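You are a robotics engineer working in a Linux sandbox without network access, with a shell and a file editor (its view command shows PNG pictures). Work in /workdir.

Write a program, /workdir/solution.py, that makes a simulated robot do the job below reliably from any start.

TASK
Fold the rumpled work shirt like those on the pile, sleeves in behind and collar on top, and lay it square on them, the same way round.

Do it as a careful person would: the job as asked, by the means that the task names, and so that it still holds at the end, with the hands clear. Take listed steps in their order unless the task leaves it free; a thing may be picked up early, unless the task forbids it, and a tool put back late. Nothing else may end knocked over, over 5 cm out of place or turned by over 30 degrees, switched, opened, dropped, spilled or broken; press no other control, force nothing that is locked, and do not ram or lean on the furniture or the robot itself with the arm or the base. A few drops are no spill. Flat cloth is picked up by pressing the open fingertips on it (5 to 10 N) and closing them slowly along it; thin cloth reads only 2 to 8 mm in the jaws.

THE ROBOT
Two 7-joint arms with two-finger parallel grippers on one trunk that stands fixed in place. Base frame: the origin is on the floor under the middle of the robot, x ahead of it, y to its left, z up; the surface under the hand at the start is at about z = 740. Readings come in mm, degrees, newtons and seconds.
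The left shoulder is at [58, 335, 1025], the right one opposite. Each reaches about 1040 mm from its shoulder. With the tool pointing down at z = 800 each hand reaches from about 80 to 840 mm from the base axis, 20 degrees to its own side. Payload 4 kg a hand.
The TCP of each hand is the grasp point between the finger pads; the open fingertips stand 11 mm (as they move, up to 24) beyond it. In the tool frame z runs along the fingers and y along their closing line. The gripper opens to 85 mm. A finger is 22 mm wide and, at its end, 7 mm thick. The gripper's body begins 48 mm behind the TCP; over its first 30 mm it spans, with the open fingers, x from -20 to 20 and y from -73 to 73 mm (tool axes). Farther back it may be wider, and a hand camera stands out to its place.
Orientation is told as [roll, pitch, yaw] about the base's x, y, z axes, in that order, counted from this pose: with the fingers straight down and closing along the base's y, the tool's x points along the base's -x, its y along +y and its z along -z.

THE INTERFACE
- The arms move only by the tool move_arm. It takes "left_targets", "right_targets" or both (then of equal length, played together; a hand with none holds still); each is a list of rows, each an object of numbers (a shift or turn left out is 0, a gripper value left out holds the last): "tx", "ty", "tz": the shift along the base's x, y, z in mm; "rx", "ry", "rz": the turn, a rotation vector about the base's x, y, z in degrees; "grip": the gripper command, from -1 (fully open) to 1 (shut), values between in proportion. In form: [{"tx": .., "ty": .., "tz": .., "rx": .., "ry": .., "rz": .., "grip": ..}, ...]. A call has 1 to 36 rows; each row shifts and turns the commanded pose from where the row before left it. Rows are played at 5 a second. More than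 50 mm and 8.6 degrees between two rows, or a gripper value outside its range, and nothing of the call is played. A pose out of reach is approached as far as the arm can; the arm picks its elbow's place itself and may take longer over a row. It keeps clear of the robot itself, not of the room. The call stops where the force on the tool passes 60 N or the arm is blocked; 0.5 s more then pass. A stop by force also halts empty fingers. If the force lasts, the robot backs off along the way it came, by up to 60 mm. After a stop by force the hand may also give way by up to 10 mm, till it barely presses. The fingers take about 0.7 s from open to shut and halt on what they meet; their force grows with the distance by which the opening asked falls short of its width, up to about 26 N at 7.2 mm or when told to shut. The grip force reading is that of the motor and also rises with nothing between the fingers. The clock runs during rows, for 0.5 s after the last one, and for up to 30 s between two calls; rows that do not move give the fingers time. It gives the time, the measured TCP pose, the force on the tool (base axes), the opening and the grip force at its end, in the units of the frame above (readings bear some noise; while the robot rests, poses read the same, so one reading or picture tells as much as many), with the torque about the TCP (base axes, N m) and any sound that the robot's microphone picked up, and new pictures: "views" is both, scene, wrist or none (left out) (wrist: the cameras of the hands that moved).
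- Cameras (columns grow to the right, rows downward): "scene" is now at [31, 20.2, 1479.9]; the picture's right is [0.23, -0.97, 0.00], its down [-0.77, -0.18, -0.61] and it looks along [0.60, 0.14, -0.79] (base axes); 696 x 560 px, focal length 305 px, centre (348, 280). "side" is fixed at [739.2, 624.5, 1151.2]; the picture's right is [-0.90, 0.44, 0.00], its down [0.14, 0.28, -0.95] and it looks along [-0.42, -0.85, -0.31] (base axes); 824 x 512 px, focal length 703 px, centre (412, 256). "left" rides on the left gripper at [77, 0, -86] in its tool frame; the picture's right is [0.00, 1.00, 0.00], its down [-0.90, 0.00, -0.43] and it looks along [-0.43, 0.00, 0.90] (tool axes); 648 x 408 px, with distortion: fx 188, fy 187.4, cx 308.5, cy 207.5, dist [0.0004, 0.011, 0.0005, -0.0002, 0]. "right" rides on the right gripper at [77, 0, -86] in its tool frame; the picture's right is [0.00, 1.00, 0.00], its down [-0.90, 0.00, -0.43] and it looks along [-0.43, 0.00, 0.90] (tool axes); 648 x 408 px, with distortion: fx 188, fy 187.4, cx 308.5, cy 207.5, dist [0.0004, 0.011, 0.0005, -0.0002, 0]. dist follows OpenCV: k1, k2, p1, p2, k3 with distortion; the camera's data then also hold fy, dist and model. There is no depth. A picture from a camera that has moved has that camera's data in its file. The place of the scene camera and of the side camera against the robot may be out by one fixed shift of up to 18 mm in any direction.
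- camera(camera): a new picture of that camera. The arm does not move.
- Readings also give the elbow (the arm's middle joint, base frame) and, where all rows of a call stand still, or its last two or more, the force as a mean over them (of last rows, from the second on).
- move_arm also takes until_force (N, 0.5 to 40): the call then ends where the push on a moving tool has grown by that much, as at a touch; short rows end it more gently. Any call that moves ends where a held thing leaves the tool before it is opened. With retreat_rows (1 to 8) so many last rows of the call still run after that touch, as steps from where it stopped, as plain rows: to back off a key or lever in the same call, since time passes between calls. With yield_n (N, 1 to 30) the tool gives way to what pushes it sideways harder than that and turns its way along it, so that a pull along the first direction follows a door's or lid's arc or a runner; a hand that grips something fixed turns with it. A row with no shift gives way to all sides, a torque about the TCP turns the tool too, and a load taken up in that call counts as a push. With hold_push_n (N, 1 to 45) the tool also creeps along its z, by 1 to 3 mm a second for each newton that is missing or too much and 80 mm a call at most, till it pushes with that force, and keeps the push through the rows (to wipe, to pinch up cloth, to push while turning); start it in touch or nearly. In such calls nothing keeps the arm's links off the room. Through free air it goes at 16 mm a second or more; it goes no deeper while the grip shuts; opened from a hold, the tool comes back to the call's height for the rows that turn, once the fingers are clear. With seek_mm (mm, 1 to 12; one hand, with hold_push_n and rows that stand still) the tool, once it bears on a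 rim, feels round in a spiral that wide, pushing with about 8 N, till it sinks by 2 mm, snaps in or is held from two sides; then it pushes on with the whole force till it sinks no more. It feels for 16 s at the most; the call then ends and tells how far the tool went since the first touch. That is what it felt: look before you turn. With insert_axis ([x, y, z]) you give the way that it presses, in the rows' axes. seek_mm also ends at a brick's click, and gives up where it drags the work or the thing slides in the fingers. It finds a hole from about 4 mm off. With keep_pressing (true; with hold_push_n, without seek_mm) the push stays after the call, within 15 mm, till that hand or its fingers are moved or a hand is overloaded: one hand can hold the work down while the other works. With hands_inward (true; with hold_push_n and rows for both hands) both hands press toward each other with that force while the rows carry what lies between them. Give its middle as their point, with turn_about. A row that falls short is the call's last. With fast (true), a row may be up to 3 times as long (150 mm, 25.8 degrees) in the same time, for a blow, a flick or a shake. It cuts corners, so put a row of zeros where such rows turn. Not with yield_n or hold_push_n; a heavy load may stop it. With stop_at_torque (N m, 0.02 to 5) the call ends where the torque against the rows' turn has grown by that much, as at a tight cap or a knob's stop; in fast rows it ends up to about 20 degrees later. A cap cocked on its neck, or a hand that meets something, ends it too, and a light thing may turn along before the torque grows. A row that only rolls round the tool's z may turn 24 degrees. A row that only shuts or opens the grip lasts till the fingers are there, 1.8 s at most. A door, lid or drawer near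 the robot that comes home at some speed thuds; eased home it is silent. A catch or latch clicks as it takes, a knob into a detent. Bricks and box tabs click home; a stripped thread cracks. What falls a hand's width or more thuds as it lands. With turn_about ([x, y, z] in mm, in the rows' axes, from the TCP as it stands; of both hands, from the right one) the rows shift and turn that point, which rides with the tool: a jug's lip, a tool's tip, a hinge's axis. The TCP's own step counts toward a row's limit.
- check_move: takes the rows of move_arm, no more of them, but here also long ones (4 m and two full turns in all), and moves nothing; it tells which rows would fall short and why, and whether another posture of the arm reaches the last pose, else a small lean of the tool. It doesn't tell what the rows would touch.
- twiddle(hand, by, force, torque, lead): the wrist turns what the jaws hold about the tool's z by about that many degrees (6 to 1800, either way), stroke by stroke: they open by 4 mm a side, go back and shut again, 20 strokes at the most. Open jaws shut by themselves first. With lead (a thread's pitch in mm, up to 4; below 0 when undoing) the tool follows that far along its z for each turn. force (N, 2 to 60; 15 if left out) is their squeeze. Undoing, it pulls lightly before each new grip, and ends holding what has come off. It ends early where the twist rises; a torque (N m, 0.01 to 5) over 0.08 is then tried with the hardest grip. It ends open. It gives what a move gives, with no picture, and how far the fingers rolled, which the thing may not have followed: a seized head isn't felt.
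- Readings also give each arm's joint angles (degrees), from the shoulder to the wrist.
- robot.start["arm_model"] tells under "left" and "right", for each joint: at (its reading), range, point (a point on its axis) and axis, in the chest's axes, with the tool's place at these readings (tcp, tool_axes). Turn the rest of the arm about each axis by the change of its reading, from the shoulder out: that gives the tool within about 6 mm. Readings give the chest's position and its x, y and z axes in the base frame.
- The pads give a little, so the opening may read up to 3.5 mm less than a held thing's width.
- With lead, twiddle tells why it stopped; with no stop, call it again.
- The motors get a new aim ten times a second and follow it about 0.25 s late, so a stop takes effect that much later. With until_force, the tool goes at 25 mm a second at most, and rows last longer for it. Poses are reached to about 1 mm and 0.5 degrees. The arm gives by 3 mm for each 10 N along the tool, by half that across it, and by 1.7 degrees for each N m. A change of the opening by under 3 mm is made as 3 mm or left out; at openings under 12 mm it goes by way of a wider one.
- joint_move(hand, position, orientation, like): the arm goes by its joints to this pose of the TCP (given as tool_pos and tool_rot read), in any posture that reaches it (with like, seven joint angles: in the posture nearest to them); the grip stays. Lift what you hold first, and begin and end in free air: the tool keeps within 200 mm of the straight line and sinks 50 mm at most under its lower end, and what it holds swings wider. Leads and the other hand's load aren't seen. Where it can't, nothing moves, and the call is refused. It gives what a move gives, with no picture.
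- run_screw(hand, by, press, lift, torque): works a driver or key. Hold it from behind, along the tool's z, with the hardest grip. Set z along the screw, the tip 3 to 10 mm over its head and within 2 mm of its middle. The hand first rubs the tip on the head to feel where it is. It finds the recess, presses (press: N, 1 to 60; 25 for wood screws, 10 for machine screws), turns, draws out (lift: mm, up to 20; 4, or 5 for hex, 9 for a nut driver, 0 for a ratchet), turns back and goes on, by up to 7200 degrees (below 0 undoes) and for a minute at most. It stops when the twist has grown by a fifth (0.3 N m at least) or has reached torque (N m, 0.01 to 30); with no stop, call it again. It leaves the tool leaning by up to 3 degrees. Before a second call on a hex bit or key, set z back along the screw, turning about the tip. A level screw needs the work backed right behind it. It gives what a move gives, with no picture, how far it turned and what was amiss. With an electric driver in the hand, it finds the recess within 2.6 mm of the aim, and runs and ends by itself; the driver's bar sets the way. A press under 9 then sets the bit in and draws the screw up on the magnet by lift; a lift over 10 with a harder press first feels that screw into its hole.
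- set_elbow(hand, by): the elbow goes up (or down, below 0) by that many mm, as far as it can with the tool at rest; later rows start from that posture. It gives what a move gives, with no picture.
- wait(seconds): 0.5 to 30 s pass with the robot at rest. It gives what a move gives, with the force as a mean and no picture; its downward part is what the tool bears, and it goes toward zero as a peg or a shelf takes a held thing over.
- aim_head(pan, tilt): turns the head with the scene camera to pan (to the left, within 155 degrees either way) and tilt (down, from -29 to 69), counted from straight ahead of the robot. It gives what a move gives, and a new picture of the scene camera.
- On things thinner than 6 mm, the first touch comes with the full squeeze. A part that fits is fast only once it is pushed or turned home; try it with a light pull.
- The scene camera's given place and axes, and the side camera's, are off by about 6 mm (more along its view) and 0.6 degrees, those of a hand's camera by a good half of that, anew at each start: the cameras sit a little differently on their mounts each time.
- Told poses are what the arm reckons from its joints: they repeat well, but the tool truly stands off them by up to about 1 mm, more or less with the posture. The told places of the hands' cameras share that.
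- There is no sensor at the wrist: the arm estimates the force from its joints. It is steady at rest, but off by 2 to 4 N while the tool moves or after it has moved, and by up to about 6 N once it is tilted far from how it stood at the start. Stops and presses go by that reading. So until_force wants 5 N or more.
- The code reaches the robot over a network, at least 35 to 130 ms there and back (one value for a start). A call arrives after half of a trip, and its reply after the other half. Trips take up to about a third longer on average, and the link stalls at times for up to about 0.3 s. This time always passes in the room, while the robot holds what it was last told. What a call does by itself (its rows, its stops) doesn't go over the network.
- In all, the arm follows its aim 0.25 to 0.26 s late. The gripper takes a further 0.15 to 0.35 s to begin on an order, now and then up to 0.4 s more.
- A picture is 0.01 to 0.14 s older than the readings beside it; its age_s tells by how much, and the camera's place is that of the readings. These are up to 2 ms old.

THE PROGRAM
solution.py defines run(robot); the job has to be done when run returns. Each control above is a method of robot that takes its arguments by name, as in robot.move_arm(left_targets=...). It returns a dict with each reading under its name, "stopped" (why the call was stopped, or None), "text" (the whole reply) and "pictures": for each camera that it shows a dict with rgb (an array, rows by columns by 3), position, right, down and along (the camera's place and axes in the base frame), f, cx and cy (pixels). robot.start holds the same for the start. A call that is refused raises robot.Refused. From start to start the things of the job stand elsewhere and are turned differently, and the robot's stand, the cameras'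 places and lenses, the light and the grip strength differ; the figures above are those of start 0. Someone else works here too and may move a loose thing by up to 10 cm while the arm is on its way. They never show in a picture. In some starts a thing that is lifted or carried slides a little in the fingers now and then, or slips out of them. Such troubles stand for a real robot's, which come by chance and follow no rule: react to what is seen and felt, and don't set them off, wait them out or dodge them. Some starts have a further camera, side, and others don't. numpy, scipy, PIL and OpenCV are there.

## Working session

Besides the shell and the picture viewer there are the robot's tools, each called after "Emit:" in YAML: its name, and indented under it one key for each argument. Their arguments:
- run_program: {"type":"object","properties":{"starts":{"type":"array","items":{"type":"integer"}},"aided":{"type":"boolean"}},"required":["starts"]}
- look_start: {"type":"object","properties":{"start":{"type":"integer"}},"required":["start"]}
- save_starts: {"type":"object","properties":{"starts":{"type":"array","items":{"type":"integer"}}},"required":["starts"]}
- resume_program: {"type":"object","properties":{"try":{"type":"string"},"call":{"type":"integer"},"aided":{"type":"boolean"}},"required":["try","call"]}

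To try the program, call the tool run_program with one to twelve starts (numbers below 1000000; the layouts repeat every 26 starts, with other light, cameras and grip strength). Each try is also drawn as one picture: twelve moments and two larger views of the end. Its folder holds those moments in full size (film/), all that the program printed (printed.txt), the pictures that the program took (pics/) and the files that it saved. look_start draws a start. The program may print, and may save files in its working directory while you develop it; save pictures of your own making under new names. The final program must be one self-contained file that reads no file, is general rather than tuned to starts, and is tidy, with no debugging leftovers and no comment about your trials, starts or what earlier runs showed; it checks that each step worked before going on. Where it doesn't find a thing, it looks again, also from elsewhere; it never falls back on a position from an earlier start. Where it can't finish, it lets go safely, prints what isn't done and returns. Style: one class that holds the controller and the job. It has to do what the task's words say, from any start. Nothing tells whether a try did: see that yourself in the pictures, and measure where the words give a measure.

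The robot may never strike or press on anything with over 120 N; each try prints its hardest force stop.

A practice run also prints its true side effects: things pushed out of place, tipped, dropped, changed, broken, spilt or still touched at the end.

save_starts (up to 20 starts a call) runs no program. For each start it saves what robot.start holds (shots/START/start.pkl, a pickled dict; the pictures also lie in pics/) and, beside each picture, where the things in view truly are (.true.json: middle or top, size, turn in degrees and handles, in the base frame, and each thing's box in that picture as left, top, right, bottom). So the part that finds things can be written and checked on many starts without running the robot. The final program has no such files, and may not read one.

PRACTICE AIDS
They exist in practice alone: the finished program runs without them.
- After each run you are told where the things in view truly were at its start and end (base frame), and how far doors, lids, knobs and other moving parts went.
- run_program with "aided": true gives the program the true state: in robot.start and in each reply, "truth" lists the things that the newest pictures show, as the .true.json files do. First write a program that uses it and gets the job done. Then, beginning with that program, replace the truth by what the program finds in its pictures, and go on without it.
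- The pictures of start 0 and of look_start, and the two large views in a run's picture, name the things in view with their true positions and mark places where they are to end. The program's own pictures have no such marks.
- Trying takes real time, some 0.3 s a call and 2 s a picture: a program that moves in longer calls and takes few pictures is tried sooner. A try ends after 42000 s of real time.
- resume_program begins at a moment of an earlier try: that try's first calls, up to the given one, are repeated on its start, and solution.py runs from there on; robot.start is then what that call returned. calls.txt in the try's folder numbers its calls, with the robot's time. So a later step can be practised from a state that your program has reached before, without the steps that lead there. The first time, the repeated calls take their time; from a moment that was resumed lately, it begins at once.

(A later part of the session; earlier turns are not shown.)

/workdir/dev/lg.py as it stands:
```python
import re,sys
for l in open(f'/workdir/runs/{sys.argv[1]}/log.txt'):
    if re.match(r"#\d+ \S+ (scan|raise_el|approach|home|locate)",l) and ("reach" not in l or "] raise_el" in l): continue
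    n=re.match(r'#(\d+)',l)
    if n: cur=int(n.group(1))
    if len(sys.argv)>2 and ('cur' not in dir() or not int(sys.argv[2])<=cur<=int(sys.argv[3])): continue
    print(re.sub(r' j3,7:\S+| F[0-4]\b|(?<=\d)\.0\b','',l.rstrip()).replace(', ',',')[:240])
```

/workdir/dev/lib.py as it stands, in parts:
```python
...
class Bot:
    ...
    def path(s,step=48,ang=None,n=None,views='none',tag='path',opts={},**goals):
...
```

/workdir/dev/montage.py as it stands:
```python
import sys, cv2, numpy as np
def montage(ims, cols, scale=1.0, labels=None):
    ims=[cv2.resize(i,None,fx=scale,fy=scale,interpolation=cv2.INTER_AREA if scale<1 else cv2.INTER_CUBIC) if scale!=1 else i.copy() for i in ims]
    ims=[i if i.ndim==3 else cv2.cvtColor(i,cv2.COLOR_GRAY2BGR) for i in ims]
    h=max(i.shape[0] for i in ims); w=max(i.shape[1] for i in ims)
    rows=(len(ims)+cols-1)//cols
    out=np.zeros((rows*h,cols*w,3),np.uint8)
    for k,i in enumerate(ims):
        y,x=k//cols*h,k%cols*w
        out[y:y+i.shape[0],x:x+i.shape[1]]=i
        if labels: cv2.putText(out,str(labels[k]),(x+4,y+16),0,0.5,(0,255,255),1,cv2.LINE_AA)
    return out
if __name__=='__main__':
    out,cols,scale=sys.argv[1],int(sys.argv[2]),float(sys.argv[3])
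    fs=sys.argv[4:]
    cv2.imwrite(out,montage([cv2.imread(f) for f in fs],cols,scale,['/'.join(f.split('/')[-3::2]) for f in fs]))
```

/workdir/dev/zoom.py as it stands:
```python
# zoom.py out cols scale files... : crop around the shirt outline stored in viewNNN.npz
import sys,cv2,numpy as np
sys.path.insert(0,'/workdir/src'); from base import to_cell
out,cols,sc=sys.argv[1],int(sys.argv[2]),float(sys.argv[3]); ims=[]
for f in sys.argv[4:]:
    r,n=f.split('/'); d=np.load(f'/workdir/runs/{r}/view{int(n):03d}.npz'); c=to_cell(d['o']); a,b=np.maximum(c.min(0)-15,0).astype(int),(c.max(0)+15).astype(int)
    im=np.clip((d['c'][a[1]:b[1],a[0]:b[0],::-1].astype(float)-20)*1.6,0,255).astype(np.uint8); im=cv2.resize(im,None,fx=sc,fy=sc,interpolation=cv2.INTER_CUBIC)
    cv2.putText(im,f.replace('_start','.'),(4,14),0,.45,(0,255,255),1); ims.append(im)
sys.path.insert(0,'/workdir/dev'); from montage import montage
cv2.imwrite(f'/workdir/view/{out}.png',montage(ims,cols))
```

```bash
cd /workdir && cat dev/dry.py dev/mock2.py dev/mock.py; ls runs; ls runs/013_start21 | head -80; nproc; free -g
```

```text
import sys; sys.path[:0]=['/workdir/src']
from devbot import *
import base
LAY={1:(322,392,(676,-653,8)),3:(362,442,(688,-643,-11)),6:(270,242,(572,-747,16)),8:(220,392,(534,-698,17)),10:(270,940,(540,-139,7)),18:(322,880,(599,-58,-2)),22:(366,342,(640,-737,-10)),21:(268,342,(624,-582,14)),5:(220,792,(503,-158,-16)),11:(220,442,(457,-483,10)),25:(270,742,(573,-236,22)),20:(318,292,(612,-725,-8))}
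class D(Dev):
    def draw(s,poly,text=None):
        m=region(poly); c=np.full(m.shape+(3,),110,np.float32); c[m]=(55,95,150); b=m*np.float32(1)
        if text is not None:
            t=region(text); c[t]=200; b[t]=0
        return View(c,b,outlines(m,100)[0])
    def survey(s,*a):
        s.scan({"left": s.middle + 210, "right": s.middle - 210}); s.k+=1; P=(s.axis,s.middle-330,90); S=whole(SHIRT); x=s.edge+240
        box=lambda x0,x1,y0,y1:[(x0,y0),(x1,y0),(x1,y1),(x0,y1)]
        if s.k==1: return s.draw(np.array(box(x-90,x+90,s.middle-90,s.middle+90)))
        if s.k==2: y=min(s.middle+280,600); return s.draw(np.array([(x,y+20),(x-60,y-300),(x,y-560),(x+60,y-300)]))
        if s.k==3:
            far=min(s.edge+530,850); h=np.array([far,s.middle-360]); p=np.array([0,0,139.]); p[:2]=h-place(p,(-240,0))
            return s.draw(place(p,np.vstack([SHIRT[1:]*[-1,1],SHIRT[:4:-1],[(300,480)]])),place(p,box(-60,60,460,480)))
        if s.k==5: S[:,0]=np.minimum(S[:,0],FOLD)
        if s.k>=6: S[:,0]=np.clip(S[:,0],-FOLD,FOLD)
        if s.k==7: S[:,1]=np.maximum(S[:,1],300); P=(s.axis,min(s.middle-330,max(300,place(s.pile,whole(FOLDED))[:,1].max()+345)-620),90)
        return s.draw(place(P,S))
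    def shirt_in(s,c,b): x,y=s.edge+220,s.middle-170; return s.draw(np.array([(x,y),(x-60,y+300),(x+60,y+300)]))
    def locate_pile(s,*a):
        y=s.pile[1]
        if s.tip("left")[1] < y + 560: s.glide({"left": [[450, max(y + 600, 250), 1075]]}, step=120, ease=0, yaws={"left": 180.0})
        s.scan({"right": max(y, -640.0)}); return s.draw(place(s.pile,whole(FOLDED)))
    def dump(s,v): pass
    def check_hold(s): pass
    def call(s,control,**k):
        if 'views' in k: k['views']='none'
        if control=='camera': return {'pictures':{'right':None}}
        r=dict(super().call(control,**k)); r['pictures']={'left':None,'right':None}
        s.log('        J',*[np.round(s.state[h+'_joint angles']).astype(int).tolist() for h in HANDS],'swivel',*[round(s.swivel(h)) for h in HANDS])
        open('texts.txt','a').write(f"#{s.n}\n{r['text']}\n")
        return r
    def setup(b,i):
        base.top_view=lambda *a:(0,0)
        b.k=0; b.home(); b.edge,left,pile=LAY[i]; b.pile=np.array(pile,float)
        right=place(b.pile,whole(FOLDED))[:,1].max()+8; b.room=left-right
        b.middle=float(np.clip(100,min(right+380,(left+right)/2),max(left-380,(left+right)/2))); b.axis=max(b.edge+290,545.)
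"""kinematic dry run of the job with drawn shirt states: reach, joint limits, clearance between arms"""
import sys,os; sys.path[:0]=['/workdir/dev','/workdir/src','/workdir']
from mock import Mock,kin
from devbot import *
import solution
from dry import *
def segd(a,b,c,d):
    t=np.linspace(0,1,8)[:,None]; return np.linalg.norm((a+(b-a)*t)[:,None]-(c+(d-c)*t)[None],axis=-1).min()
class M(Mock):
    def caps(s,h):
        p,R,P,_=s.arm[h].fk(s.q[h]); f=lambda *v:p+R@np.array(v,float); g=22+s.st[h+'_width']*.4
        return [(P[1],P[3],50),(P[3],P[5],46),(P[5],f(0,0,-120),46),(f(0,-g,-65),f(0,g,-65),22),(f(77,-10,-90),f(77,10,-90),22),(f(0,0,-50),f(0,0,10),14)]
    def move_arm(s,left_targets=None,right_targets=None,**kw):
        n=len(left_targets or right_targets); assert n<=36; text=''; best=(1e9,)
        for k in range(n):
            r=super().move_arm(left_targets and left_targets[k:k+1],right_targets and right_targets[k:k+1],**kw); s.st['t']-=.6
            if r['text'] and not text: text=f'row {k} '+r['text']
            A,B=s.caps('left'),s.caps('right')
            best=min(best,min((segd(a[0],a[1],b[0],b[1])-a[2]-b[2],k,i,j) for i,a in enumerate(A) for j,b in enumerate(B)))
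        if best[0]<45: text+=f'CLOSE {best[0]:.0f} {best[1:]}\n'
        j7=max(abs(s.q[h][k]) for h in s.q for k in(0,2,4,6))
        if j7>150: text+=f'CLOSE j7 {j7:.0f}\n'
        return s.out(.6,text)
for i in (map(int,sys.argv[1:]) if sys.argv[1:] else LAY):
    d=f'/tmp/mock_start{i}'; os.makedirs(d,exist_ok=True); os.chdir(d)
    if os.path.exists('log.txt'): os.remove('log.txt')
    m=M(i); b=D(m); b.setup(i)
    solution.job(b); print('==',i,'t',round(m.st['t']),'middle',round(b.middle),flush=True); os.system("grep -E 'reach|CLOSE|SETB' log.txt | sed 's/ w[0-9.]* / /g; s/ F0//g' | cut -c1-230")
"""kinematic stand-in for the robot, to catch coding errors before a slow run"""
import sys,pickle,json,os,numpy as np
sys.path.insert(0,'/workdir/dev'); sys.path.insert(0,'/workdir')
from scipy.spatial.transform import Rotation as Rot
import kin
class Refused(Exception): pass
class Mock:
    Refused=Refused
    def __init__(s,i):
        s.start=pickle.load(open(f'/workdir/shots/{i}/start.pkl','rb'))
        s.start['truth']=json.load(open(f'/workdir/shots/{i}/pics/000_scene.true.json'))['things']
        s.st=dict(s.start); s.arm=kin.load(i); s.q={h:np.array(s.start[h+'_joint angles']) for h in s.arm}
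    def out(s,dt,text='',pics=True):
        s.st['t']+=dt; s.st['text']=text
        for h in s.arm:
            p,R,P,_=s.arm[h].fk(s.q[h]); s.st[h+'_tool_pos']=p.round(1).tolist(); s.st[h+'_tool_rot']=Rot.from_matrix(R@kin.R0.T).as_euler('xyz',degrees=True).tolist()
            s.st[h+'_joint angles']=s.q[h].round(0).tolist(); s.st[h+'_elbow']=P[3].tolist()
        r=dict(s.st)
        if not pics: r['pictures']={}
        return r
    def joint_move(s,hand,position,orientation,like):
        s.q[hand],e,a=s.arm[hand].ik(np.array(position,float),Rot.from_euler('xyz',orientation,degrees=True),like); return s.out(8,pics=False)
    def move_arm(s,left_targets=None,right_targets=None,views='none',fast=False,**kw):
        text='';n=0
        if left_targets and right_targets: assert len(left_targets)==len(right_targets)
        for h,rows in (('left',left_targets),('right',right_targets)):
            if not rows: continue
            assert 1<=len(rows)<=36; n=len(rows)
            p=np.array(s.st[h+'_tool_pos']); r=Rot.from_euler('xyz',s.st[h+'_tool_rot'],degrees=True)
            for k,row in enumerate(rows):
                d=np.array([row.get(a,0) for a in('tx','ty','tz')]); w=np.array([row.get(a,0) for a in('rx','ry','rz')])
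                assert np.linalg.norm(d)<=(150 if fast else 50) and np.linalg.norm(w)<=(25.8 if fast else 8.6),(k,row)
                assert -1<=row.get('grip',0)<=1
                p=p+d; r=Rot.from_rotvec(w,degrees=True)*r
                s.q[h],e,a=s.arm[h].ik(p,r,s.q[h])
                if e>3 or a>2: text+=f'{h} out of reach row {k} {e:.0f} {a:.0f} {s.q[h].round()}\n'
                if 'grip' in row: s.st[h+'_width']=max(4,(1-row['grip'])*42.5)
        return s.out(n*.2+.6,text,views not in('none',None))
    def set_elbow(s,hand,by):
        A=s.arm[hand]; q=s.q[hand].copy(); p,R,P,_=A.fk(q); rot=Rot.from_matrix(R@kin.R0.T)
        for _ in range(80):
            x,R,P,ax=A.fk(q); J=np.vstack([np.cross(ax,x-P).T/300,ax.T]); n=np.linalg.svd(J)[2][-1]*4
            c=[A.ik(p,rot,np.clip(q+sg*n,A.lim[:,0],A.lim[:,1]))[0] for sg in(1,-1)]; b=max(c,key=lambda q:A.fk(q)[2][3][2])
            if A.fk(b)[2][3][2]<P[3][2]+.02: break
            q=b
        s.q[hand]=q; return s.out(2,pics=False)
    def aim_head(s,pan,tilt): return s.out(1)
    def camera(s,camera): return s.out(.1)
    def wait(s,seconds): return s.out(seconds,pics=False)
if __name__=='__main__':
    import solution
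    for i in map(int,sys.argv[1:]):
        d=f'/tmp/mock_start{i}'; os.makedirs(d,exist_ok=True); os.chdir(d)
        if os.path.exists('log.txt'): os.remove('log.txt')
        m=Mock(i); solution.run(m); print(i,'t',m.st['t']); os.system("grep reach log.txt | cut -c1-260")
003_start0
004_start0
004_start1
004_start10
004_start14
004_start16
004_start2
004_start22
004_start3
004_start4
004_start5
004_start6
004_start7
005_start0
005_start14
005_start15
005_start17
005_start23
005_start9
006_start0
006_start11
006_start13
006_start15
006_start17
006_start7
007_start0
007_start13
007_start15
007_start17
007_start7
007_start9
008_start7
009_start22
009_start24
009_start4
010_start24
010_start4
011_start1
011_start10
011_start12
011_start18
011_start19
011_start2
011_start20
011_start21
011_start22
011_start3
011_start6
011_start8
012_start11
012_start18
012_start22
012_start5
013_start0
013_start18
013_start21
013_start22
013_start6
013_start7
calls.txt
film
film.png
log.txt
map009.png
map019.png
map035.png
map045.png
map052.png
map061.png
map070.png
map094.png
pics
printed.txt
solution.py
state009.pkl
state019.pkl
state035.pkl
state045.pkl
state052.pkl
state061.pkl
state070.pkl
state094.pkl
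texts.txt
view009.npz
view019.npz
view035.npz
view045.npz
view052.npz
view061.npz
view070.npz
view094.npz
2
               total        used        free      shared  buff/cache   available
Mem:               3           0           3           0           0           3
Swap:              0           0           0
```

```bash
cd /workdir && python3 dev/lg.py 013_start21; python3 dev/zoom.py z 4 1.2 013_start21/45 013_start21/52 013_start21/61 013_start21/70 013_start6/45 013_start6/52 013_start6/61 013_start6/70 2>&1 | tail -1; ls runs/013_start6 runs/013_start22 | grep view
```

```text
   >> pile pose=[624.3,-586.7,14.6] true=[[626,-584,769,15],[630,-588,749,12]]
   >> ws edge=270 middle=-29.9 axis=560 room=759.8
#7 [27|63] run<<module>(0) L[656,290,1077] w85.3 t3 R[423,-580,1074] w85.3 t0
     T [[520,-120,795],[429,-126,741],[496,-113,741],[494,-254,741]] neck [504,-168,744] 0.13 873
   >> flat? pose=[451,-227,70.9] collar=15 length=651.6 skew=-11.3 hem=-10.5 widths=[235.3,122.7,0] up=0 creases=0.036
   >> side sign=1 pose=[-3.2,2.7,367.8] cost=43.9 expected=0 up=0
   >> side sign=-1 pose=[856.3,-524.8,109.1] cost=42.7 expected=0 up=0
#10 [34.8|82] trail<spread(4) L[678,180,1076] w85.3 t7 R[441,-549,1074] w85.3 t0
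#13 [43.1|618] pinch<trail(6) L[505,-138,776] w6.9 t0 R[441,-549,1075] w85.3 t0
#14 [46.5|810] trail<spread(13) L[510,252,1528] w6.4 t55 R[441,-549,1074] w85.3 t0
#15 [51.4|1002] trail<spread(17) L[511,-310,811] w6 t14 R[441,-549,1074] w85.3 t0
#16 [54.6|1084] release<trail(5) L[511,-320,900] w70.8 t18 R[441,-549,1074] w85.3 t0
     T [[477,-217,747],[451,-85,742],[502,115,748],[578,-102,743]] neck [481,-60,741] 0.21 828
#20 [63.5|1111] lay_by_diagonal<spread(3) L[678,180,1076] w85.3 t7 R[472,-459,1029] w85.3 t0
#24 [71.5|1220] pinch<lay_by_diagonal(6) L[490,119,770] w3.2 t0 R[472,-459,1029] w85.3 t0
#25 [76|1362] lay_by_diagonal<spread(13) L[491,-200,1599] w3.2 t81 R[472,-459,1029] w85.3 t0
#26 [78.9|1444] lay_by_diagonal<spread(11) L[490,180,1161] w2.8 t0 R[472,-459,1029] w85.3 t0
#27 [78.9|1450] lay_by_diagonal<spread(0) L[490,180,1161] w2.8 t0 R[472,-459,1029] w85.3 t0
#30 [86.8|1701] pinch<lay_by_diagonal(6) L[490,180,1160] w2.8 t0 R[521,-304,770] w4.8 t0
#31 [89.7|1790] lay<lay_by_diagonal(11) L[258,321,1310] w2.8 t26 R[258,-380,1311] w4.8 t25
#32 [94.4|1931] lay<lay_by_diagonal(20) L[800,320,749] w2.8 t4 R[801,-381,751] w4.8 t5
#33 [97.7|2017] release<lay(5) L[838,335,839] w23.9 t14 R[838,-394,838] w23.9 t14
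     T [[788,-414,748],[503,-167,759],[774,327,741],[284,-186,746]] neck [423,165,742] 0.71 769
   >> flat? pose=[536,-318,76.6] collar=7.8 length=641.6 skew=24.4 hem=-9.7 widths=[531.1,484.6,429.8] up=1 creases=0.066
   >> side sign=1 pose=[576.2,-361.5,103.1] cost=22.1 expected=1 up=1
   >> side sign=-1 pose=[911.7,-248.1,142.5] cost=4 expected=1 up=1
#40 [116.7|2155] pinch<lay_by_side(6) L[315,-78,771] w3.2 t0 R[781,-412,771] w3.2 t3
#41 [120.8|2293] lay<lay_by_side(13) L[240,205,1371] w3.2 t35 R[241,-342,1373] w3.2 t37
#42 [125.8|2447] lay<lay_by_side(21) L[792,206,748] w3.2 t4 R[788,-342,748] w3.2 t3
#43 [128.6|2530] release<lay(5) L[829,220,838] w23.9 t14 R[825,-357,839] w24.4 t11
     T [[785,-349,748],[371,-372,742],[245,143,688],[765,198,754]] neck [562,291,742] 0.9 767
   >> flat? pose=[576,-363,90.9] collar=2.6 length=657.2 skew=-0.51 hem=1.3 widths=[464.2,466.2,464.1] up=0 creases=0.005
#48 [143.8|2721] pinch<fold_side(6) L[828,202,757] w3.6 t14 R[797,-342,757] w3.2 t5
#49 [146.8|2826] fold_over<fold_side(11) L[583,190,755] w3.6 t0 R[631,-339,754] w3.2 t0
#50 [149.1|2902] release<fold_side(5) L[552,190,844] w23.7 t0 R[601,-339,844] w24.4 t0
     T [[597,-345,747],[372,-371,742],[245,143,688],[566,190,751]] neck [561,292,742] 0.71 790
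   >> sides edges=[[-229.5,136.7],[-235.7,138.4],[-231.3,132.7],[-304.9,125.3],[-283,121]] neck=[-1.8,659.1]
#57 [163.6|3017] pinch<fold_side(6) L[292,187,757] w3.2 t9 R[360,-362,756] w3.2 t4
#58 [166.9|3137] fold_over<fold_side(13) L[568,184,756] w3.2 t0 F5 R[516,-350,754] w3.2 t0
#59 [169.9|3259] release<fold_side(5) L[598,185,845] w23.9 t0 R[546,-350,845] w23.9 t0
     T [[595,-350,748],[534,-363,750],[507,192,756],[561,187,749]] neck [555,292,742] 0.48 791
   >> sides edges=[[-125.3,130.7],[-131.7,138.4],[-129.3,128.9],[-118.9,123.2],[-107,117]] neck=[-5.6,658.9]
#64 [184.3|3475] pinch<fold_hem(6) L[484,-361,767] w4.8 t34 R[681,-340,763] w5.2 t4
#65 [189.1|3661] fold_over<fold_hem(21) L[461,251,763] w4.8 t1 R[660,273,763] w4.8 t25
#66 [192.4|3782] release<fold_hem(5) L[460,275,851] w23.7 t0 R[659,297,848] w23.9 t30
     T [[578,296,767],[493,287,782],[505,189,750],[562,185,748]] neck [555,291,742] 0.24 803
   >> package edges=[[0,0],[-129,129.2],[-131.8,134.5],[-125.4,135.2]] ends=[346.4,681.2]
   >> pile pose=[624.4,-586.5,14.8] true=[[626,-584,769,15],[630,-588,749,12]]
#78 [219.3|3931] slide_pile<fetch_pile(22) L[679,180,1076] w85.3 t7 R[624,-456,888] w70.4 t0
   >> pile pose=[610,-263.9,17.6] true=[[611,-262,769,18],[615,-267,749,15]]
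   >> stack pose=[584.4,-344.2,92.3] sides=[-123,135.2]
#86 [241.1|4336] pinch<stack(6) L[673,270,771] w6.4 t6 R[458,263,775] w4.8 t26
#87 [244.2|4478] stack<job(12) L[682,60,1084] w6.4 t13 R[467,51,1085] w4.8 t15
#88 [248.1|4634] stack<job(16) L[399,-212,1125] w6 t11 R[464,-415,1125] w4.8 t0
#89 [251.7|4786] stack<job(15) L[679,-123,804] w6 t11 R[743,-327,802] w4.8 t0
#90 [253.8|4863] release<stack(5) L[729,-98,894] w30 t19 R[798,-318,893] w29.5 t8
   >> pile pose=[608.2,-259.4,16.1] true=[[611,-262,769,18],[615,-267,749,15]]
     T [[624,-182,816],[733,-272,808],[374,-300,741],[529,-210,813]] neck [569,-113,769] 0.28 840
   >> placed off=[-4.8,-0.4] turn=-1.5
   >> pile pose=[608,-259.2,15.8] true=[[611,-262,769,18],[615,-267,749,15]]
#102 [280.4|5073] slide_pile<return_pile(23) L[451,335,1074] w30 t0 R[614,-396,892] w70.4 t15
   >> pile pose=[629.6,-581.1,15.7] true=[[633,-583,769,17],[638,-585,749,15]]
FileNotFoundError: [Errno 2] No such file or directory: '/workdir/runs/013_start6/view045.npz'
view009.npz
view018.npz
view038.npz
view051.npz
view063.npz
view073.npz
view082.npz
view109.npz
view009.npz
view019.npz
view034.npz
view044.npz
view055.npz
view065.npz
view074.npz
view094.npz
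```

View /workdir/runs/013_start21/film.png

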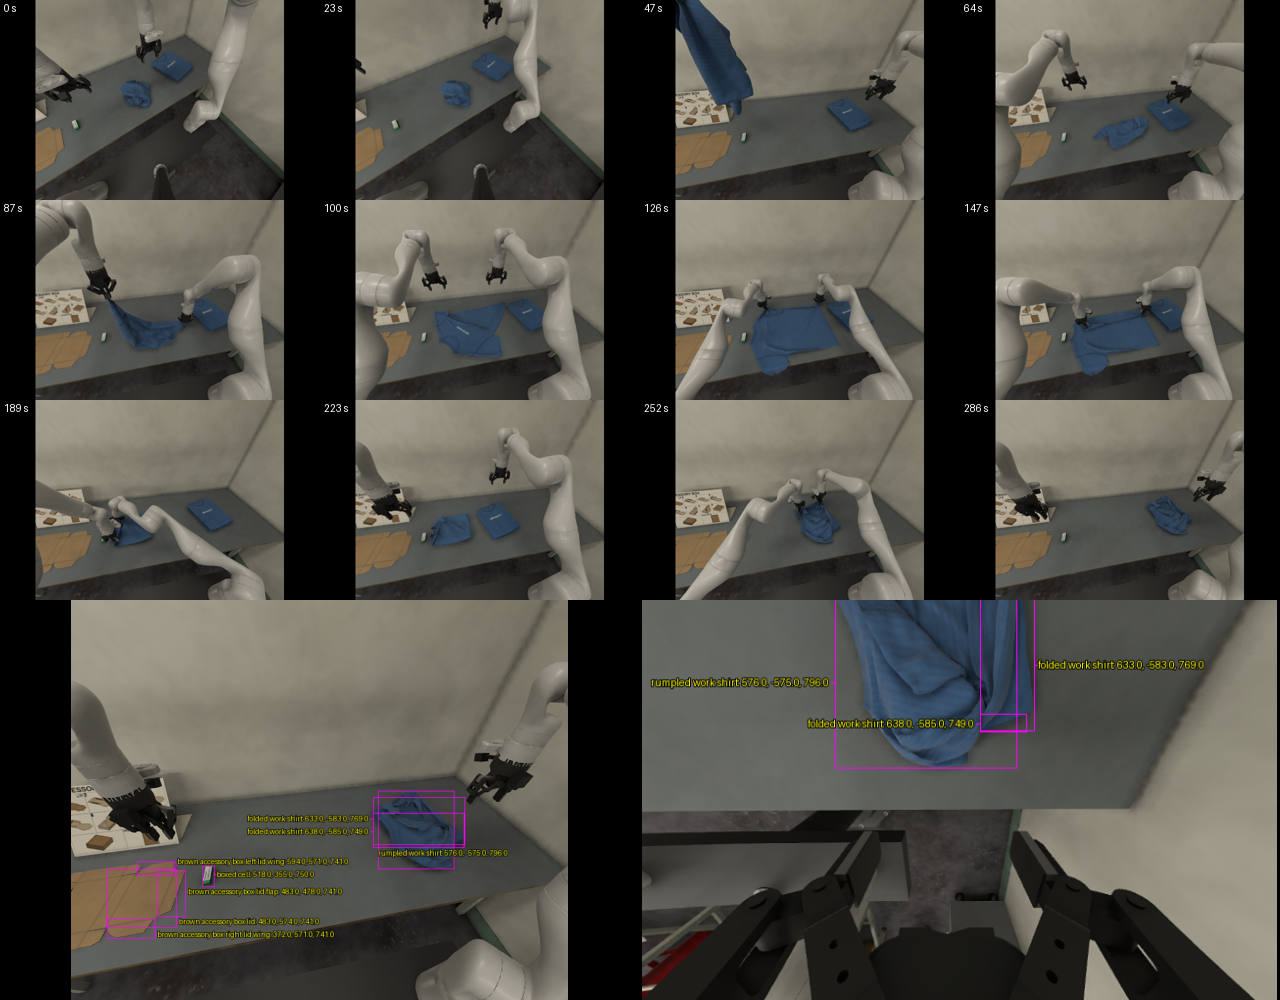

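```bash
cd /workdir && python3 dev/zoom.py z 3 1.3 013_start21/45 013_start21/61 013_start21/70 013_start22/44 013_start22/65 013_start22/74 013_start6/51 013_start6/73 013_start6/82 2>&1 | tail -1
```

```text
FileNotFoundError: [Errno 2] No such file or directory: '/workdir/runs/013_start22/view044.npz'
```

View /workdir/view/z.png

```text
The path /workdir/view/z.png does not exist. Please provide a valid path.
```

```bash
cd /workdir && python3 dev/zoom.py z 3 1.3 013_start21/45 013_start21/61 013_start21/70 013_start6/51 013_start6/73 013_start6/82 013_start22/44 013_start22/65 013_start22/74 2>&1 | tail -1; ls runs/013_start6/view* runs/013_start22/view*
```

```text
FileNotFoundError: [Errno 2] No such file or directory: '/workdir/runs/013_start6/view051.npz'
runs/013_start22/view009.npz
runs/013_start22/view018.npz
runs/013_start22/view038.npz
runs/013_start22/view051.npz
runs/013_start22/view063.npz
runs/013_start22/view073.npz
runs/013_start22/view082.npz
runs/013_start22/view109.npz
runs/013_start6/view009.npz
runs/013_start6/view019.npz
runs/013_start6/view034.npz
runs/013_start6/view044.npz
runs/013_start6/view055.npz
runs/013_start6/view065.npz
runs/013_start6/view074.npz
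runs/013_start6/view094.npz
```

```bash
cd /workdir && python3 dev/zoom.py z 3 1.3 013_start21/45 013_start21/61 013_start21/70 013_start22/51 013_start22/73 013_start22/82 013_start6/44 013_start6/65 013_start6/74 2>&1 | tail -1
```

```text
(no output)
```

View /workdir/view/z.png

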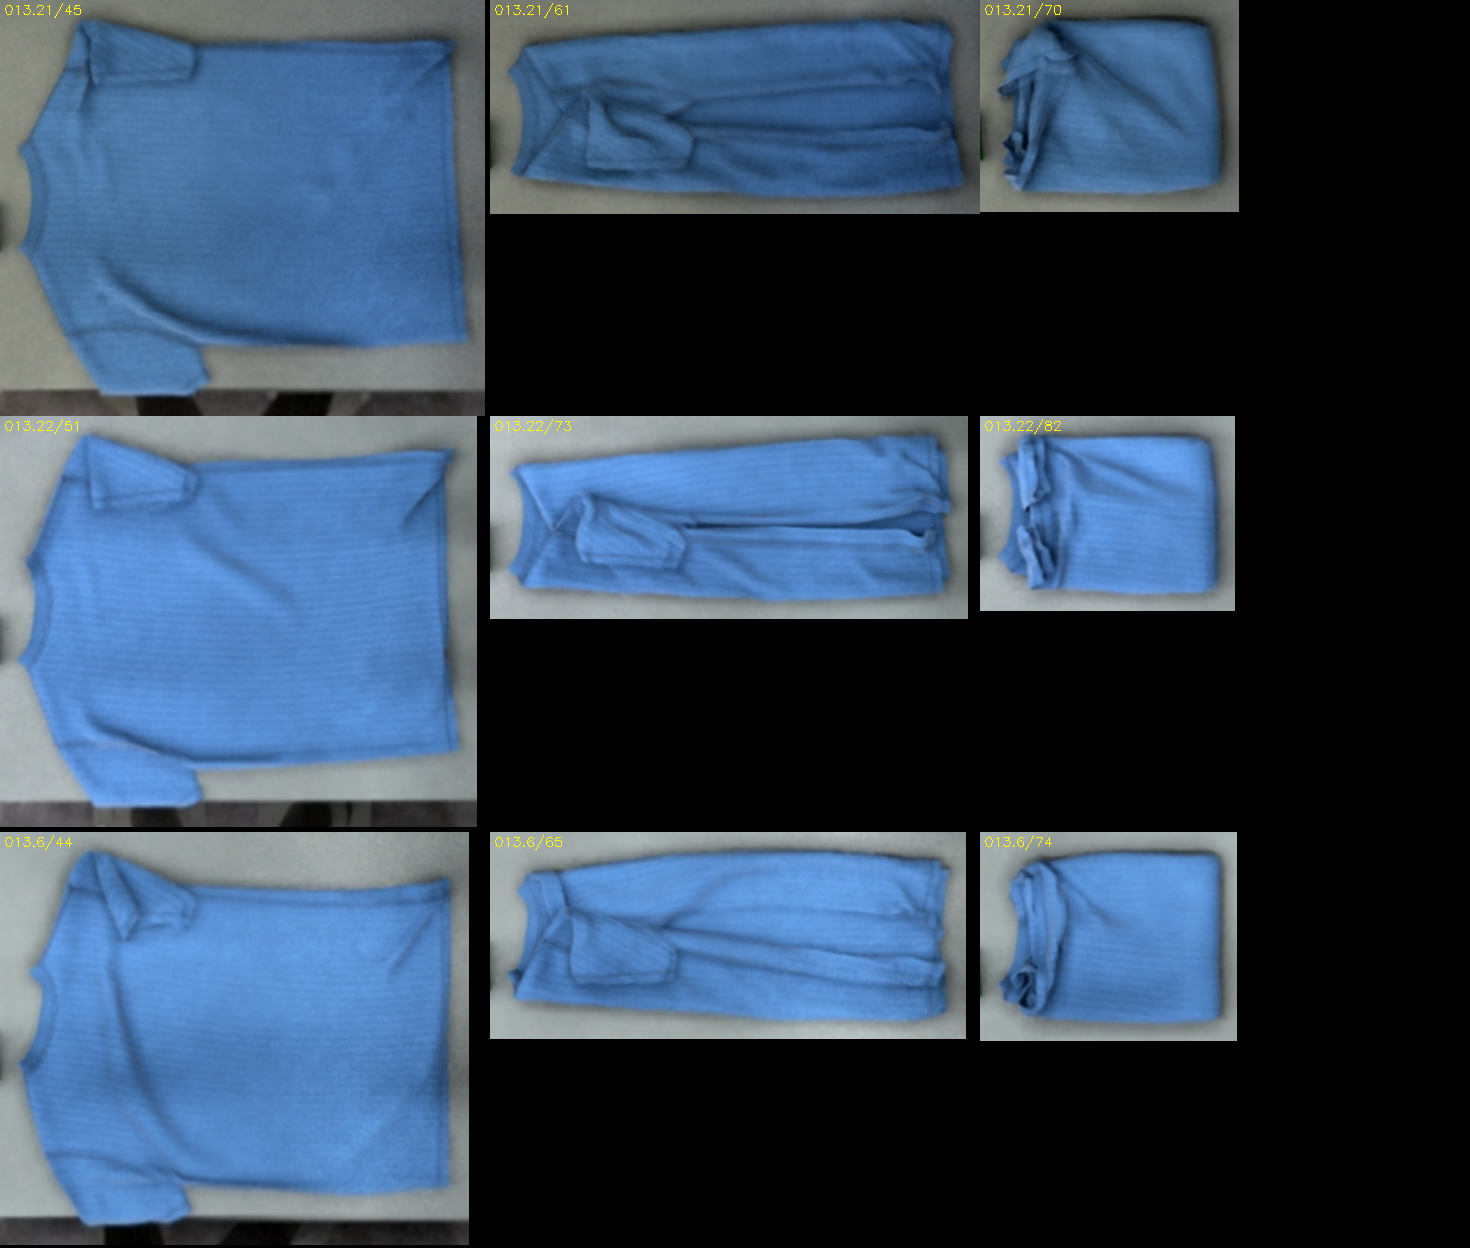

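```bash
cd /workdir && cat dev/pics.py; ls runs/013_start21/pics | grep -v json | tr '\n' ' '; echo; sed -n 60,95p runs/013_start21/calls.txt | cut -c1-150
```

```text
# usage: pics.py out cols scale cam crop(x0,y0,x1,y1|-) run...   : all pictures of a camera (after start) in the runs
import sys,glob,cv2; sys.path.insert(0,'/workdir/dev')
from montage import montage
out,cols,scale,cam,crop=sys.argv[1:6]
ims=[];lab=[]
for r in sys.argv[6:]:
    for f in sorted(glob.glob(f'/workdir/runs/{r}/pics/*_{cam}.png') if '/' not in r else glob.glob('/workdir/runs/'+r.replace('/','/pics/')+'*.png')):
        if '/000_' in f: continue
        im=cv2.imread(f)
        if crop!='-': x0,y0,x1,y1=map(int,crop.split(',')); im=im[y0:y1,x0:x1]
        ims.append(im); lab.append(f.split('/')[3].replace('_start','/')+' '+f.split('/')[-1][:-4])
cv2.imwrite('/workdir/view/'+out+'.png',montage(ims,int(cols),float(scale),lab))
000_left.png 000_right.png 000_scene.png 000_side.png 005_left.png 005_right.png 006_left.png 006_right.png 007_right.png 009_right.png 010_scene.png 011_left.png 011_right.png 012_left.png 012_right.png 019_scene.png 020_scene.png 022_left.png 022_right.png 024_left.png 024_right.png 033_scene.png 034_scene.png 035_right.png 040_scene.png 041_scene.png 043_left.png 043_right.png 045_left.png 045_right.png 053_scene.png 054_scene.png 056_left.png 056_right.png 057_left.png 057_right.png 063_scene.png 065_left.png 065_right.png 066_left.png 066_right.png 073_scene.png 075_left.png 075_right.png 076_left.png 076_right.png 081_scene.png 083_left.png 083_right.png 084_left.png 084_right.png 088_right.png 089_right.png 098_right.png 100_right.png 107_scene.png 108_scene.png 109_scene.png 112_right.png 113_right.png 115_right.png 116_right.png 124_right.png 126_right.png 
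60 171.7 s move_arm
61 174.2 s move_arm
62 176.6 s move_arm
63 179.3 s move_arm
64 184.3 s move_arm
65 189.1 s move_arm
66 192.4 s move_arm
67 195.5 s move_arm
68 197.9 s move_arm
69 198.9 s set_elbow
70 199.9 s set_elbow
71 202.4 s move_arm
72 205.0 s move_arm
73 205.9 s set_elbow
74 208.6 s move_arm
75 210.9 s set_elbow
76 213.3 s move_arm
77 214.2 s set_elbow
78 219.3 s move_arm
79 221.6 s move_arm
80 223.2 s move_arm
81 225.6 s move_arm
82 227.9 s move_arm
83 230.9 s move_arm
84 231.9 s set_elbow
85 232.8 s set_elbow
86 241.1 s move_arm
87 244.2 s move_arm
88 248.1 s move_arm
89 251.7 s move_arm
90 253.8 s move_arm
91 257.3 s move_arm
92 259.7 s move_arm
93 262.1 s move_arm
94 263.0 s set_elbow
95 264.8 s move_arm
```

```bash
cd /workdir && ls runs/013_start22/pics runs/013_start6/pics | grep scene.png | tr '\n' ' '; python3 - <<'E'
import cv2,glob,sys
sys.path.insert(0,'dev'); from montage import montage
ims=[];lab=[]
for r in ('013_start21','013_start22','013_start6'):
    fs=sorted(glob.glob(f'runs/{r}/pics/*_scene.png'))[-4:]
    for f in fs:
        im=cv2.imread(f)[120:440,220:560]; ims.append(cv2.convertScaleAbs(im,alpha=1.4)); lab.append(r[4:]+f[-13:-10])
cv2.imwrite('view/z.png',montage(ims,4,1.15,lab))
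E
```

```text
000_scene.png 010_scene.png 019_scene.png 020_scene.png 033_scene.png 034_scene.png 042_scene.png 043_scene.png 058_scene.png 059_scene.png 073_scene.png 086_scene.png 096_scene.png 120_scene.png 121_scene.png 122_scene.png 000_scene.png 010_scene.png 019_scene.png 020_scene.png 032_scene.png 033_scene.png 039_scene.png 040_scene.png 051_scene.png 052_scene.png 065_scene.png 077_scene.png 089_scene.png 109_scene.png 110_scene.png 111_scene.png 
```

View /workdir/view/z.png

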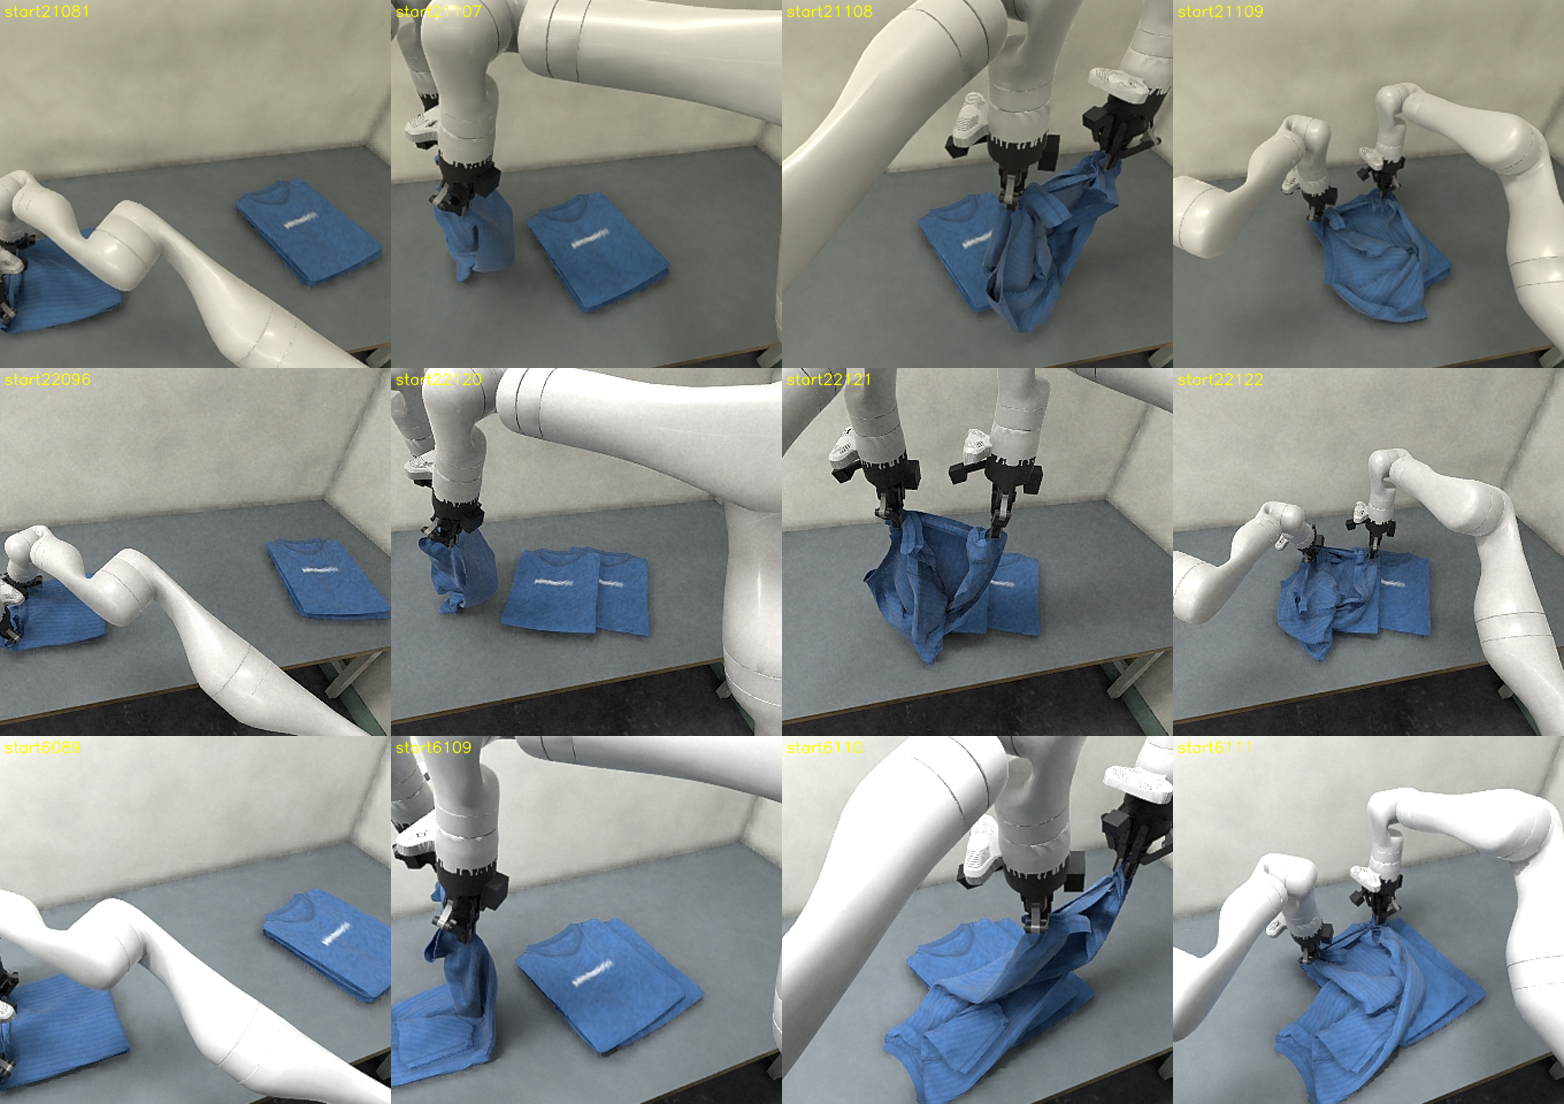

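```bash
cd /workdir && python3 - <<'E'
import cv2,glob,sys
sys.path.insert(0,'dev'); from montage import montage
ims=[];lab=[]
for f in ['065_left','065_right','066_left','075_left','075_right','076_left','083_left','084_left','011_right']:
    im=cv2.imread(f'runs/013_start21/pics/{f}.png')[:260]; ims.append(cv2.convertScaleAbs(im,alpha=1.3)); lab.append(f)
cv2.imwrite('view/z.png',montage(ims,3,0.85,lab))
E
python3 dev/zoom.py z2 6 2 013_start21/9 013_start22/9 013_start6/9 013_start0/9 013_start7/9 013_start18/9; grep -n "heap\|4.5" dev/exp007.py dev/lib.py | head -20; ls runs/013_start0 runs/013_start7 runs/013_start18
```

```text
dev/lib.py:9:def tip(w): return 24-57.15*(1-np.sqrt(1-((w/2-5.5)/57.15)**2))
runs/013_start0:
log.txt
map009.png
pics
printed.txt
solution.py
state009.pkl
view009.npz

runs/013_start18:
log.txt
map010.png
pics
printed.txt
solution.py
state010.pkl
view010.npz

runs/013_start7:
calls.txt
film
film.png
log.txt
map010.png
pics
printed.txt
solution.py
state010.pkl
view010.npzTraceback (most recent call last):
  File "/workdir/dev/zoom.py", line 6, in <module>
    r,n=f.split('/'); d=np.load(f'/workdir/runs/{r}/view{int(n):03d}.npz'); c=to_cell(d['o']); a,b=np.maximum(c.min(0)-15,0).astype(int),(c.max(0)+15).astype(int)
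                        ~~~~~~~^^^^^^^^^^^^^^^^^^^^^^^^^^^^^^^^^^^^^^^^^^^
    fid = stack.enter_context(open(os.fspath(file), "rb"))
                              ~~~~^^^^^^^^^^^^^^^^^^^^^^^
FileNotFoundError: [Errno 2] No such file or directory: '/workdir/runs/013_start7/view009.npz'
```

View /workdir/view/z.png

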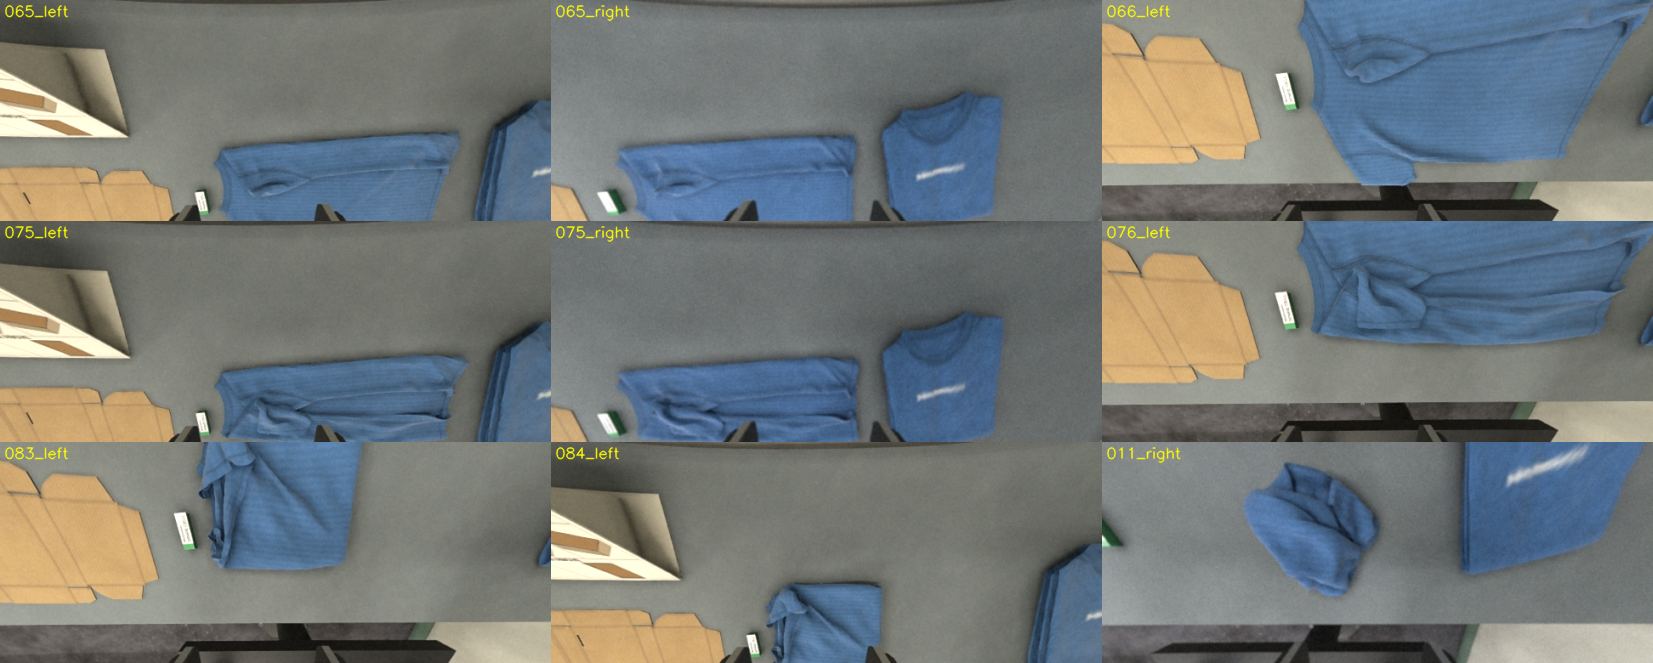

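```bash
cd /workdir && python3 dev/zoom.py z2 6 1.8 013_start21/9 013_start22/9 013_start6/9 013_start0/9 013_start7/10 013_start18/10; sed -n 1,60p dev/exp007.py | cut -c1-220; for r in 013_start0 013_start7 013_start18; do tail -n 4 runs/$r/log.txt | cut -c1-200; cat runs/$r/printed.txt | tail -n 3| cut -c1-300; done
```

```text
import sys,os; sys.path.insert(0,'/workdir/dev')
from lib import *
def normal(o,p,r=45):
    q=o[np.linalg.norm(o-p[:2],axis=1)<r]
    import cv2
    g=np.stack(np.meshgrid(np.arange(-r,r+1,5),np.arange(-r,r+1,5)),-1).reshape(-1,2); g=g[np.hypot(*g.T)<=r]
    ins=np.array([cv2.pointPolygonTest(o.astype(np.float32),tuple(map(float,p[:2]+x)),False)>0 for x in g])
    return -unit(g[ins].mean(0)+1e-6)
def snap(o,p): return o[np.linalg.norm(o-p[:2],axis=1).argmin()]
def grab(b,pl,pr,inset=10):
    g={}
    for h,p in zip(HANDS,(pl,pr)):
        p=snap(b.o,p); d=normal(b.o,p); g[h]=(p-d*inset,ang(d))
    b.pinch(**g)
def lay(b,yc,span,L,x0,sgn,turn=0,back=0):
    def at(x,z): return P(x,yc+span/2,z),P(x,yc-span/2,z)
    a=at(x0,TZ+L+40)
    b.glide(step=85,left=[a[0]],right=[a[1]],views='scene',tag='hang',yaws={h:b.yaw[h]+turn for h in HANDS})
    if back:
        f=x0+sgn*(L-back+10)
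        pts=[at(x0+sgn*25,TZ+L-10),at(f,TZ+back-5),at(f-sgn*back*.6,TZ+back*.6),at(f-sgn*(back-10),TZ+12)]; sgn=-sgn
    else: pts=[at(x0+sgn*25,TZ+L-10),at(x0+sgn*(L*.8),TZ+L*.25),at(x0+sgn*(L+15),TZ+8)]
    b.glide(left=[p[0] for p in pts],right=[p[1] for p in pts],tag='lay',ease=1)
    b.wipe(left=P(sgn,.5,0),right=P(sgn,-.5,0))
def along(o,p,toward,d):
    i=np.linalg.norm(o-p[:2],axis=1).argmin(); c=[]
    for sg in (1,-1):
        j=i
        while np.linalg.norm(o[j%len(o)]-o[i])<d: j+=sg
        c.append(o[j%len(o)])
    return min(c,key=lambda q:np.linalg.norm(q-toward[:2]))
def batch(b):
    b.home()
    T=b.shirt(); c=np.array(T['centre']); k=[0,7,13,15,17,9].index(b.start)
    yc=60; edge={0:310,7:210,13:210,15:260,17:210,9:360}[b.start]; xc=edge+300
    h,o,sg=('right','left',1) if k%2==0 else ('left','right',-1)
    b.carry(step=110,**{o:[P(470,yc+sg*350,1100)]})
    b.head(5,40)
    n=np.array(T['neck'])-c; a=np.arctan2(n[1],n[0])+np.radians(84)
    p=c+np.array([np.cos(a),np.sin(a),0])*95
    b.pinch(**{h:(p,np.degrees(a))},w=50,thick=6)
    b.glide(step=90,**{h:[P(xc,yc+sg*270,TZ+650)]},tag='lift')
    b.glide(**{h:[P(xc,yc+sg*250,TZ+570),P(xc,yc-sg*230,TZ+160)]},tag='line',ease=1)
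    r=b.carry(step=120,**{o:[P(xc,yc+sg*290,950)]},views='wrist')
    S,C=mosaic([r['pictures'][o]]); b.o=outline(S,[xc,yc+sg*150]); tip_=b.o[np.linalg.norm(b.o-b.tips(h)[:2],axis=1).argmax()] if False else b.o[(b.o[:,1]*sg).argmax()]
    d=normal(b.o,tip_); b.pinch(**{o:(tip_-d*12,ang(d))})
    if k in (0,1,4): lay(b,yc,585,420,edge+560,-1)
    else: lay(b,yc,585,420,edge+90,1)
    b.survey(edge,yc); oc=b.corners(); neck=np.array(b.shirt()['neck'])
    far=b.o[np.abs(b.o[:,0]-oc[1][0]).argmax()]
    if k<2: pair,span,L=[oc[2],oc[3]],640,500
    elif k<4: pair,span,L=[along(b.o,snap(b.o,oc[2]),neck,135),oc[1]],545,570
    else: pair,span,L=[oc[2],oc[1]],490,600
    pair.sort(key=lambda p:-p[1]); grab(b,*pair)
    turn=wrap(90-ang(b.tips('left')-b.tips('right')))
    lay(b,yc,span,L,edge+40,1,turn=turn*.5)
    b.survey(edge,yc)
def frame(b):
    oc=b.corners(); c=(oc[0]+oc[1])/2; a=unit((oc[1]-oc[0])*[1,1,0]); u=P(a[1],-a[0],0); c[2]=TZ
    return lambda x,y,z=0:c+a*x+u*y+P(0,0,z),a,u
   >> side sign=-1.0 pose=[1064.7, -118.1, 132.6] cost=42.6 expected=0.0 up=0.0
#10 [33.2|77] trail<spread(4) L[706, 311, 1075] w85.1 t12 F0 j3,7:-1,-2 R[440, -419, 1074] w85.1 t0 F3 j3,7:-1,12 
#11 [34.5|81] approach<pinch(1) L[706, 311, 1075] w50.4 t7 F1 j3,7:-1,-1 R[441, -419, 1074] w85.1 t0 F2 j3,7:-1,12 
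#12 [36.9|128] approach<pinch(3) L[585, 93, 850] w50.4 t0 F1 j3,7:-2,-25 R[441, -419, 1074] w85.1 t0 F2 j3,7:-1,12 
   >> side sign=-1.0 pose=[986.7, -90.5, 136.0] cost=42.7 expected=0.0 up=0.0
#11 [36.0|87] trail<spread(4) L[650, 311, 1075] w85.2 t2 F0 j3,7:0,-1 R[442, -419, 1074] w85.2 t0 F4 j3,7:-9,11 
#12 [37.3|90] approach<pinch(1) L[650, 311, 1076] w50.4 t0 F1 j3,7:0,-1 R[442, -419, 1074] w85.2 t0 F3 j3,7:-9,11 
#13 [39.8|152] approach<pinch(3) L[499, 95, 849] w50.4 t0 F1 j3,7:-1,-29 R[442, -419, 1074] w85.2 t0 F3 j3,7:-9,11 
Refused: the controller broke the call off; the robot may have moved
   >> side sign=-1.0 pose=[945.2, 160.6, 117.9] cost=42.6 expected=0.0 up=0.0
#11 [34.4|84] trail<spread(5) L[706, 690, 1075] w85.2 t21 F2 j3,7:4,30 R[439, -250, 1075] w85.2 t0 F1 j3,7:6,-10 
#12 [36.5|89] approach<pinch(1) L[707, 688, 1075] w50.5 t21 F2 j3,7:4,30 R[440, -250, 1075] w85.2 t0 F1 j3,7:6,-10 
#13 [39.1|149] approach<pinch(3) L[534, 491, 849] w50.5 t0 F0 j3,7:4,21 R[440, -250, 1075] w85.2 t0 F2 j3,7:6,-10 
```

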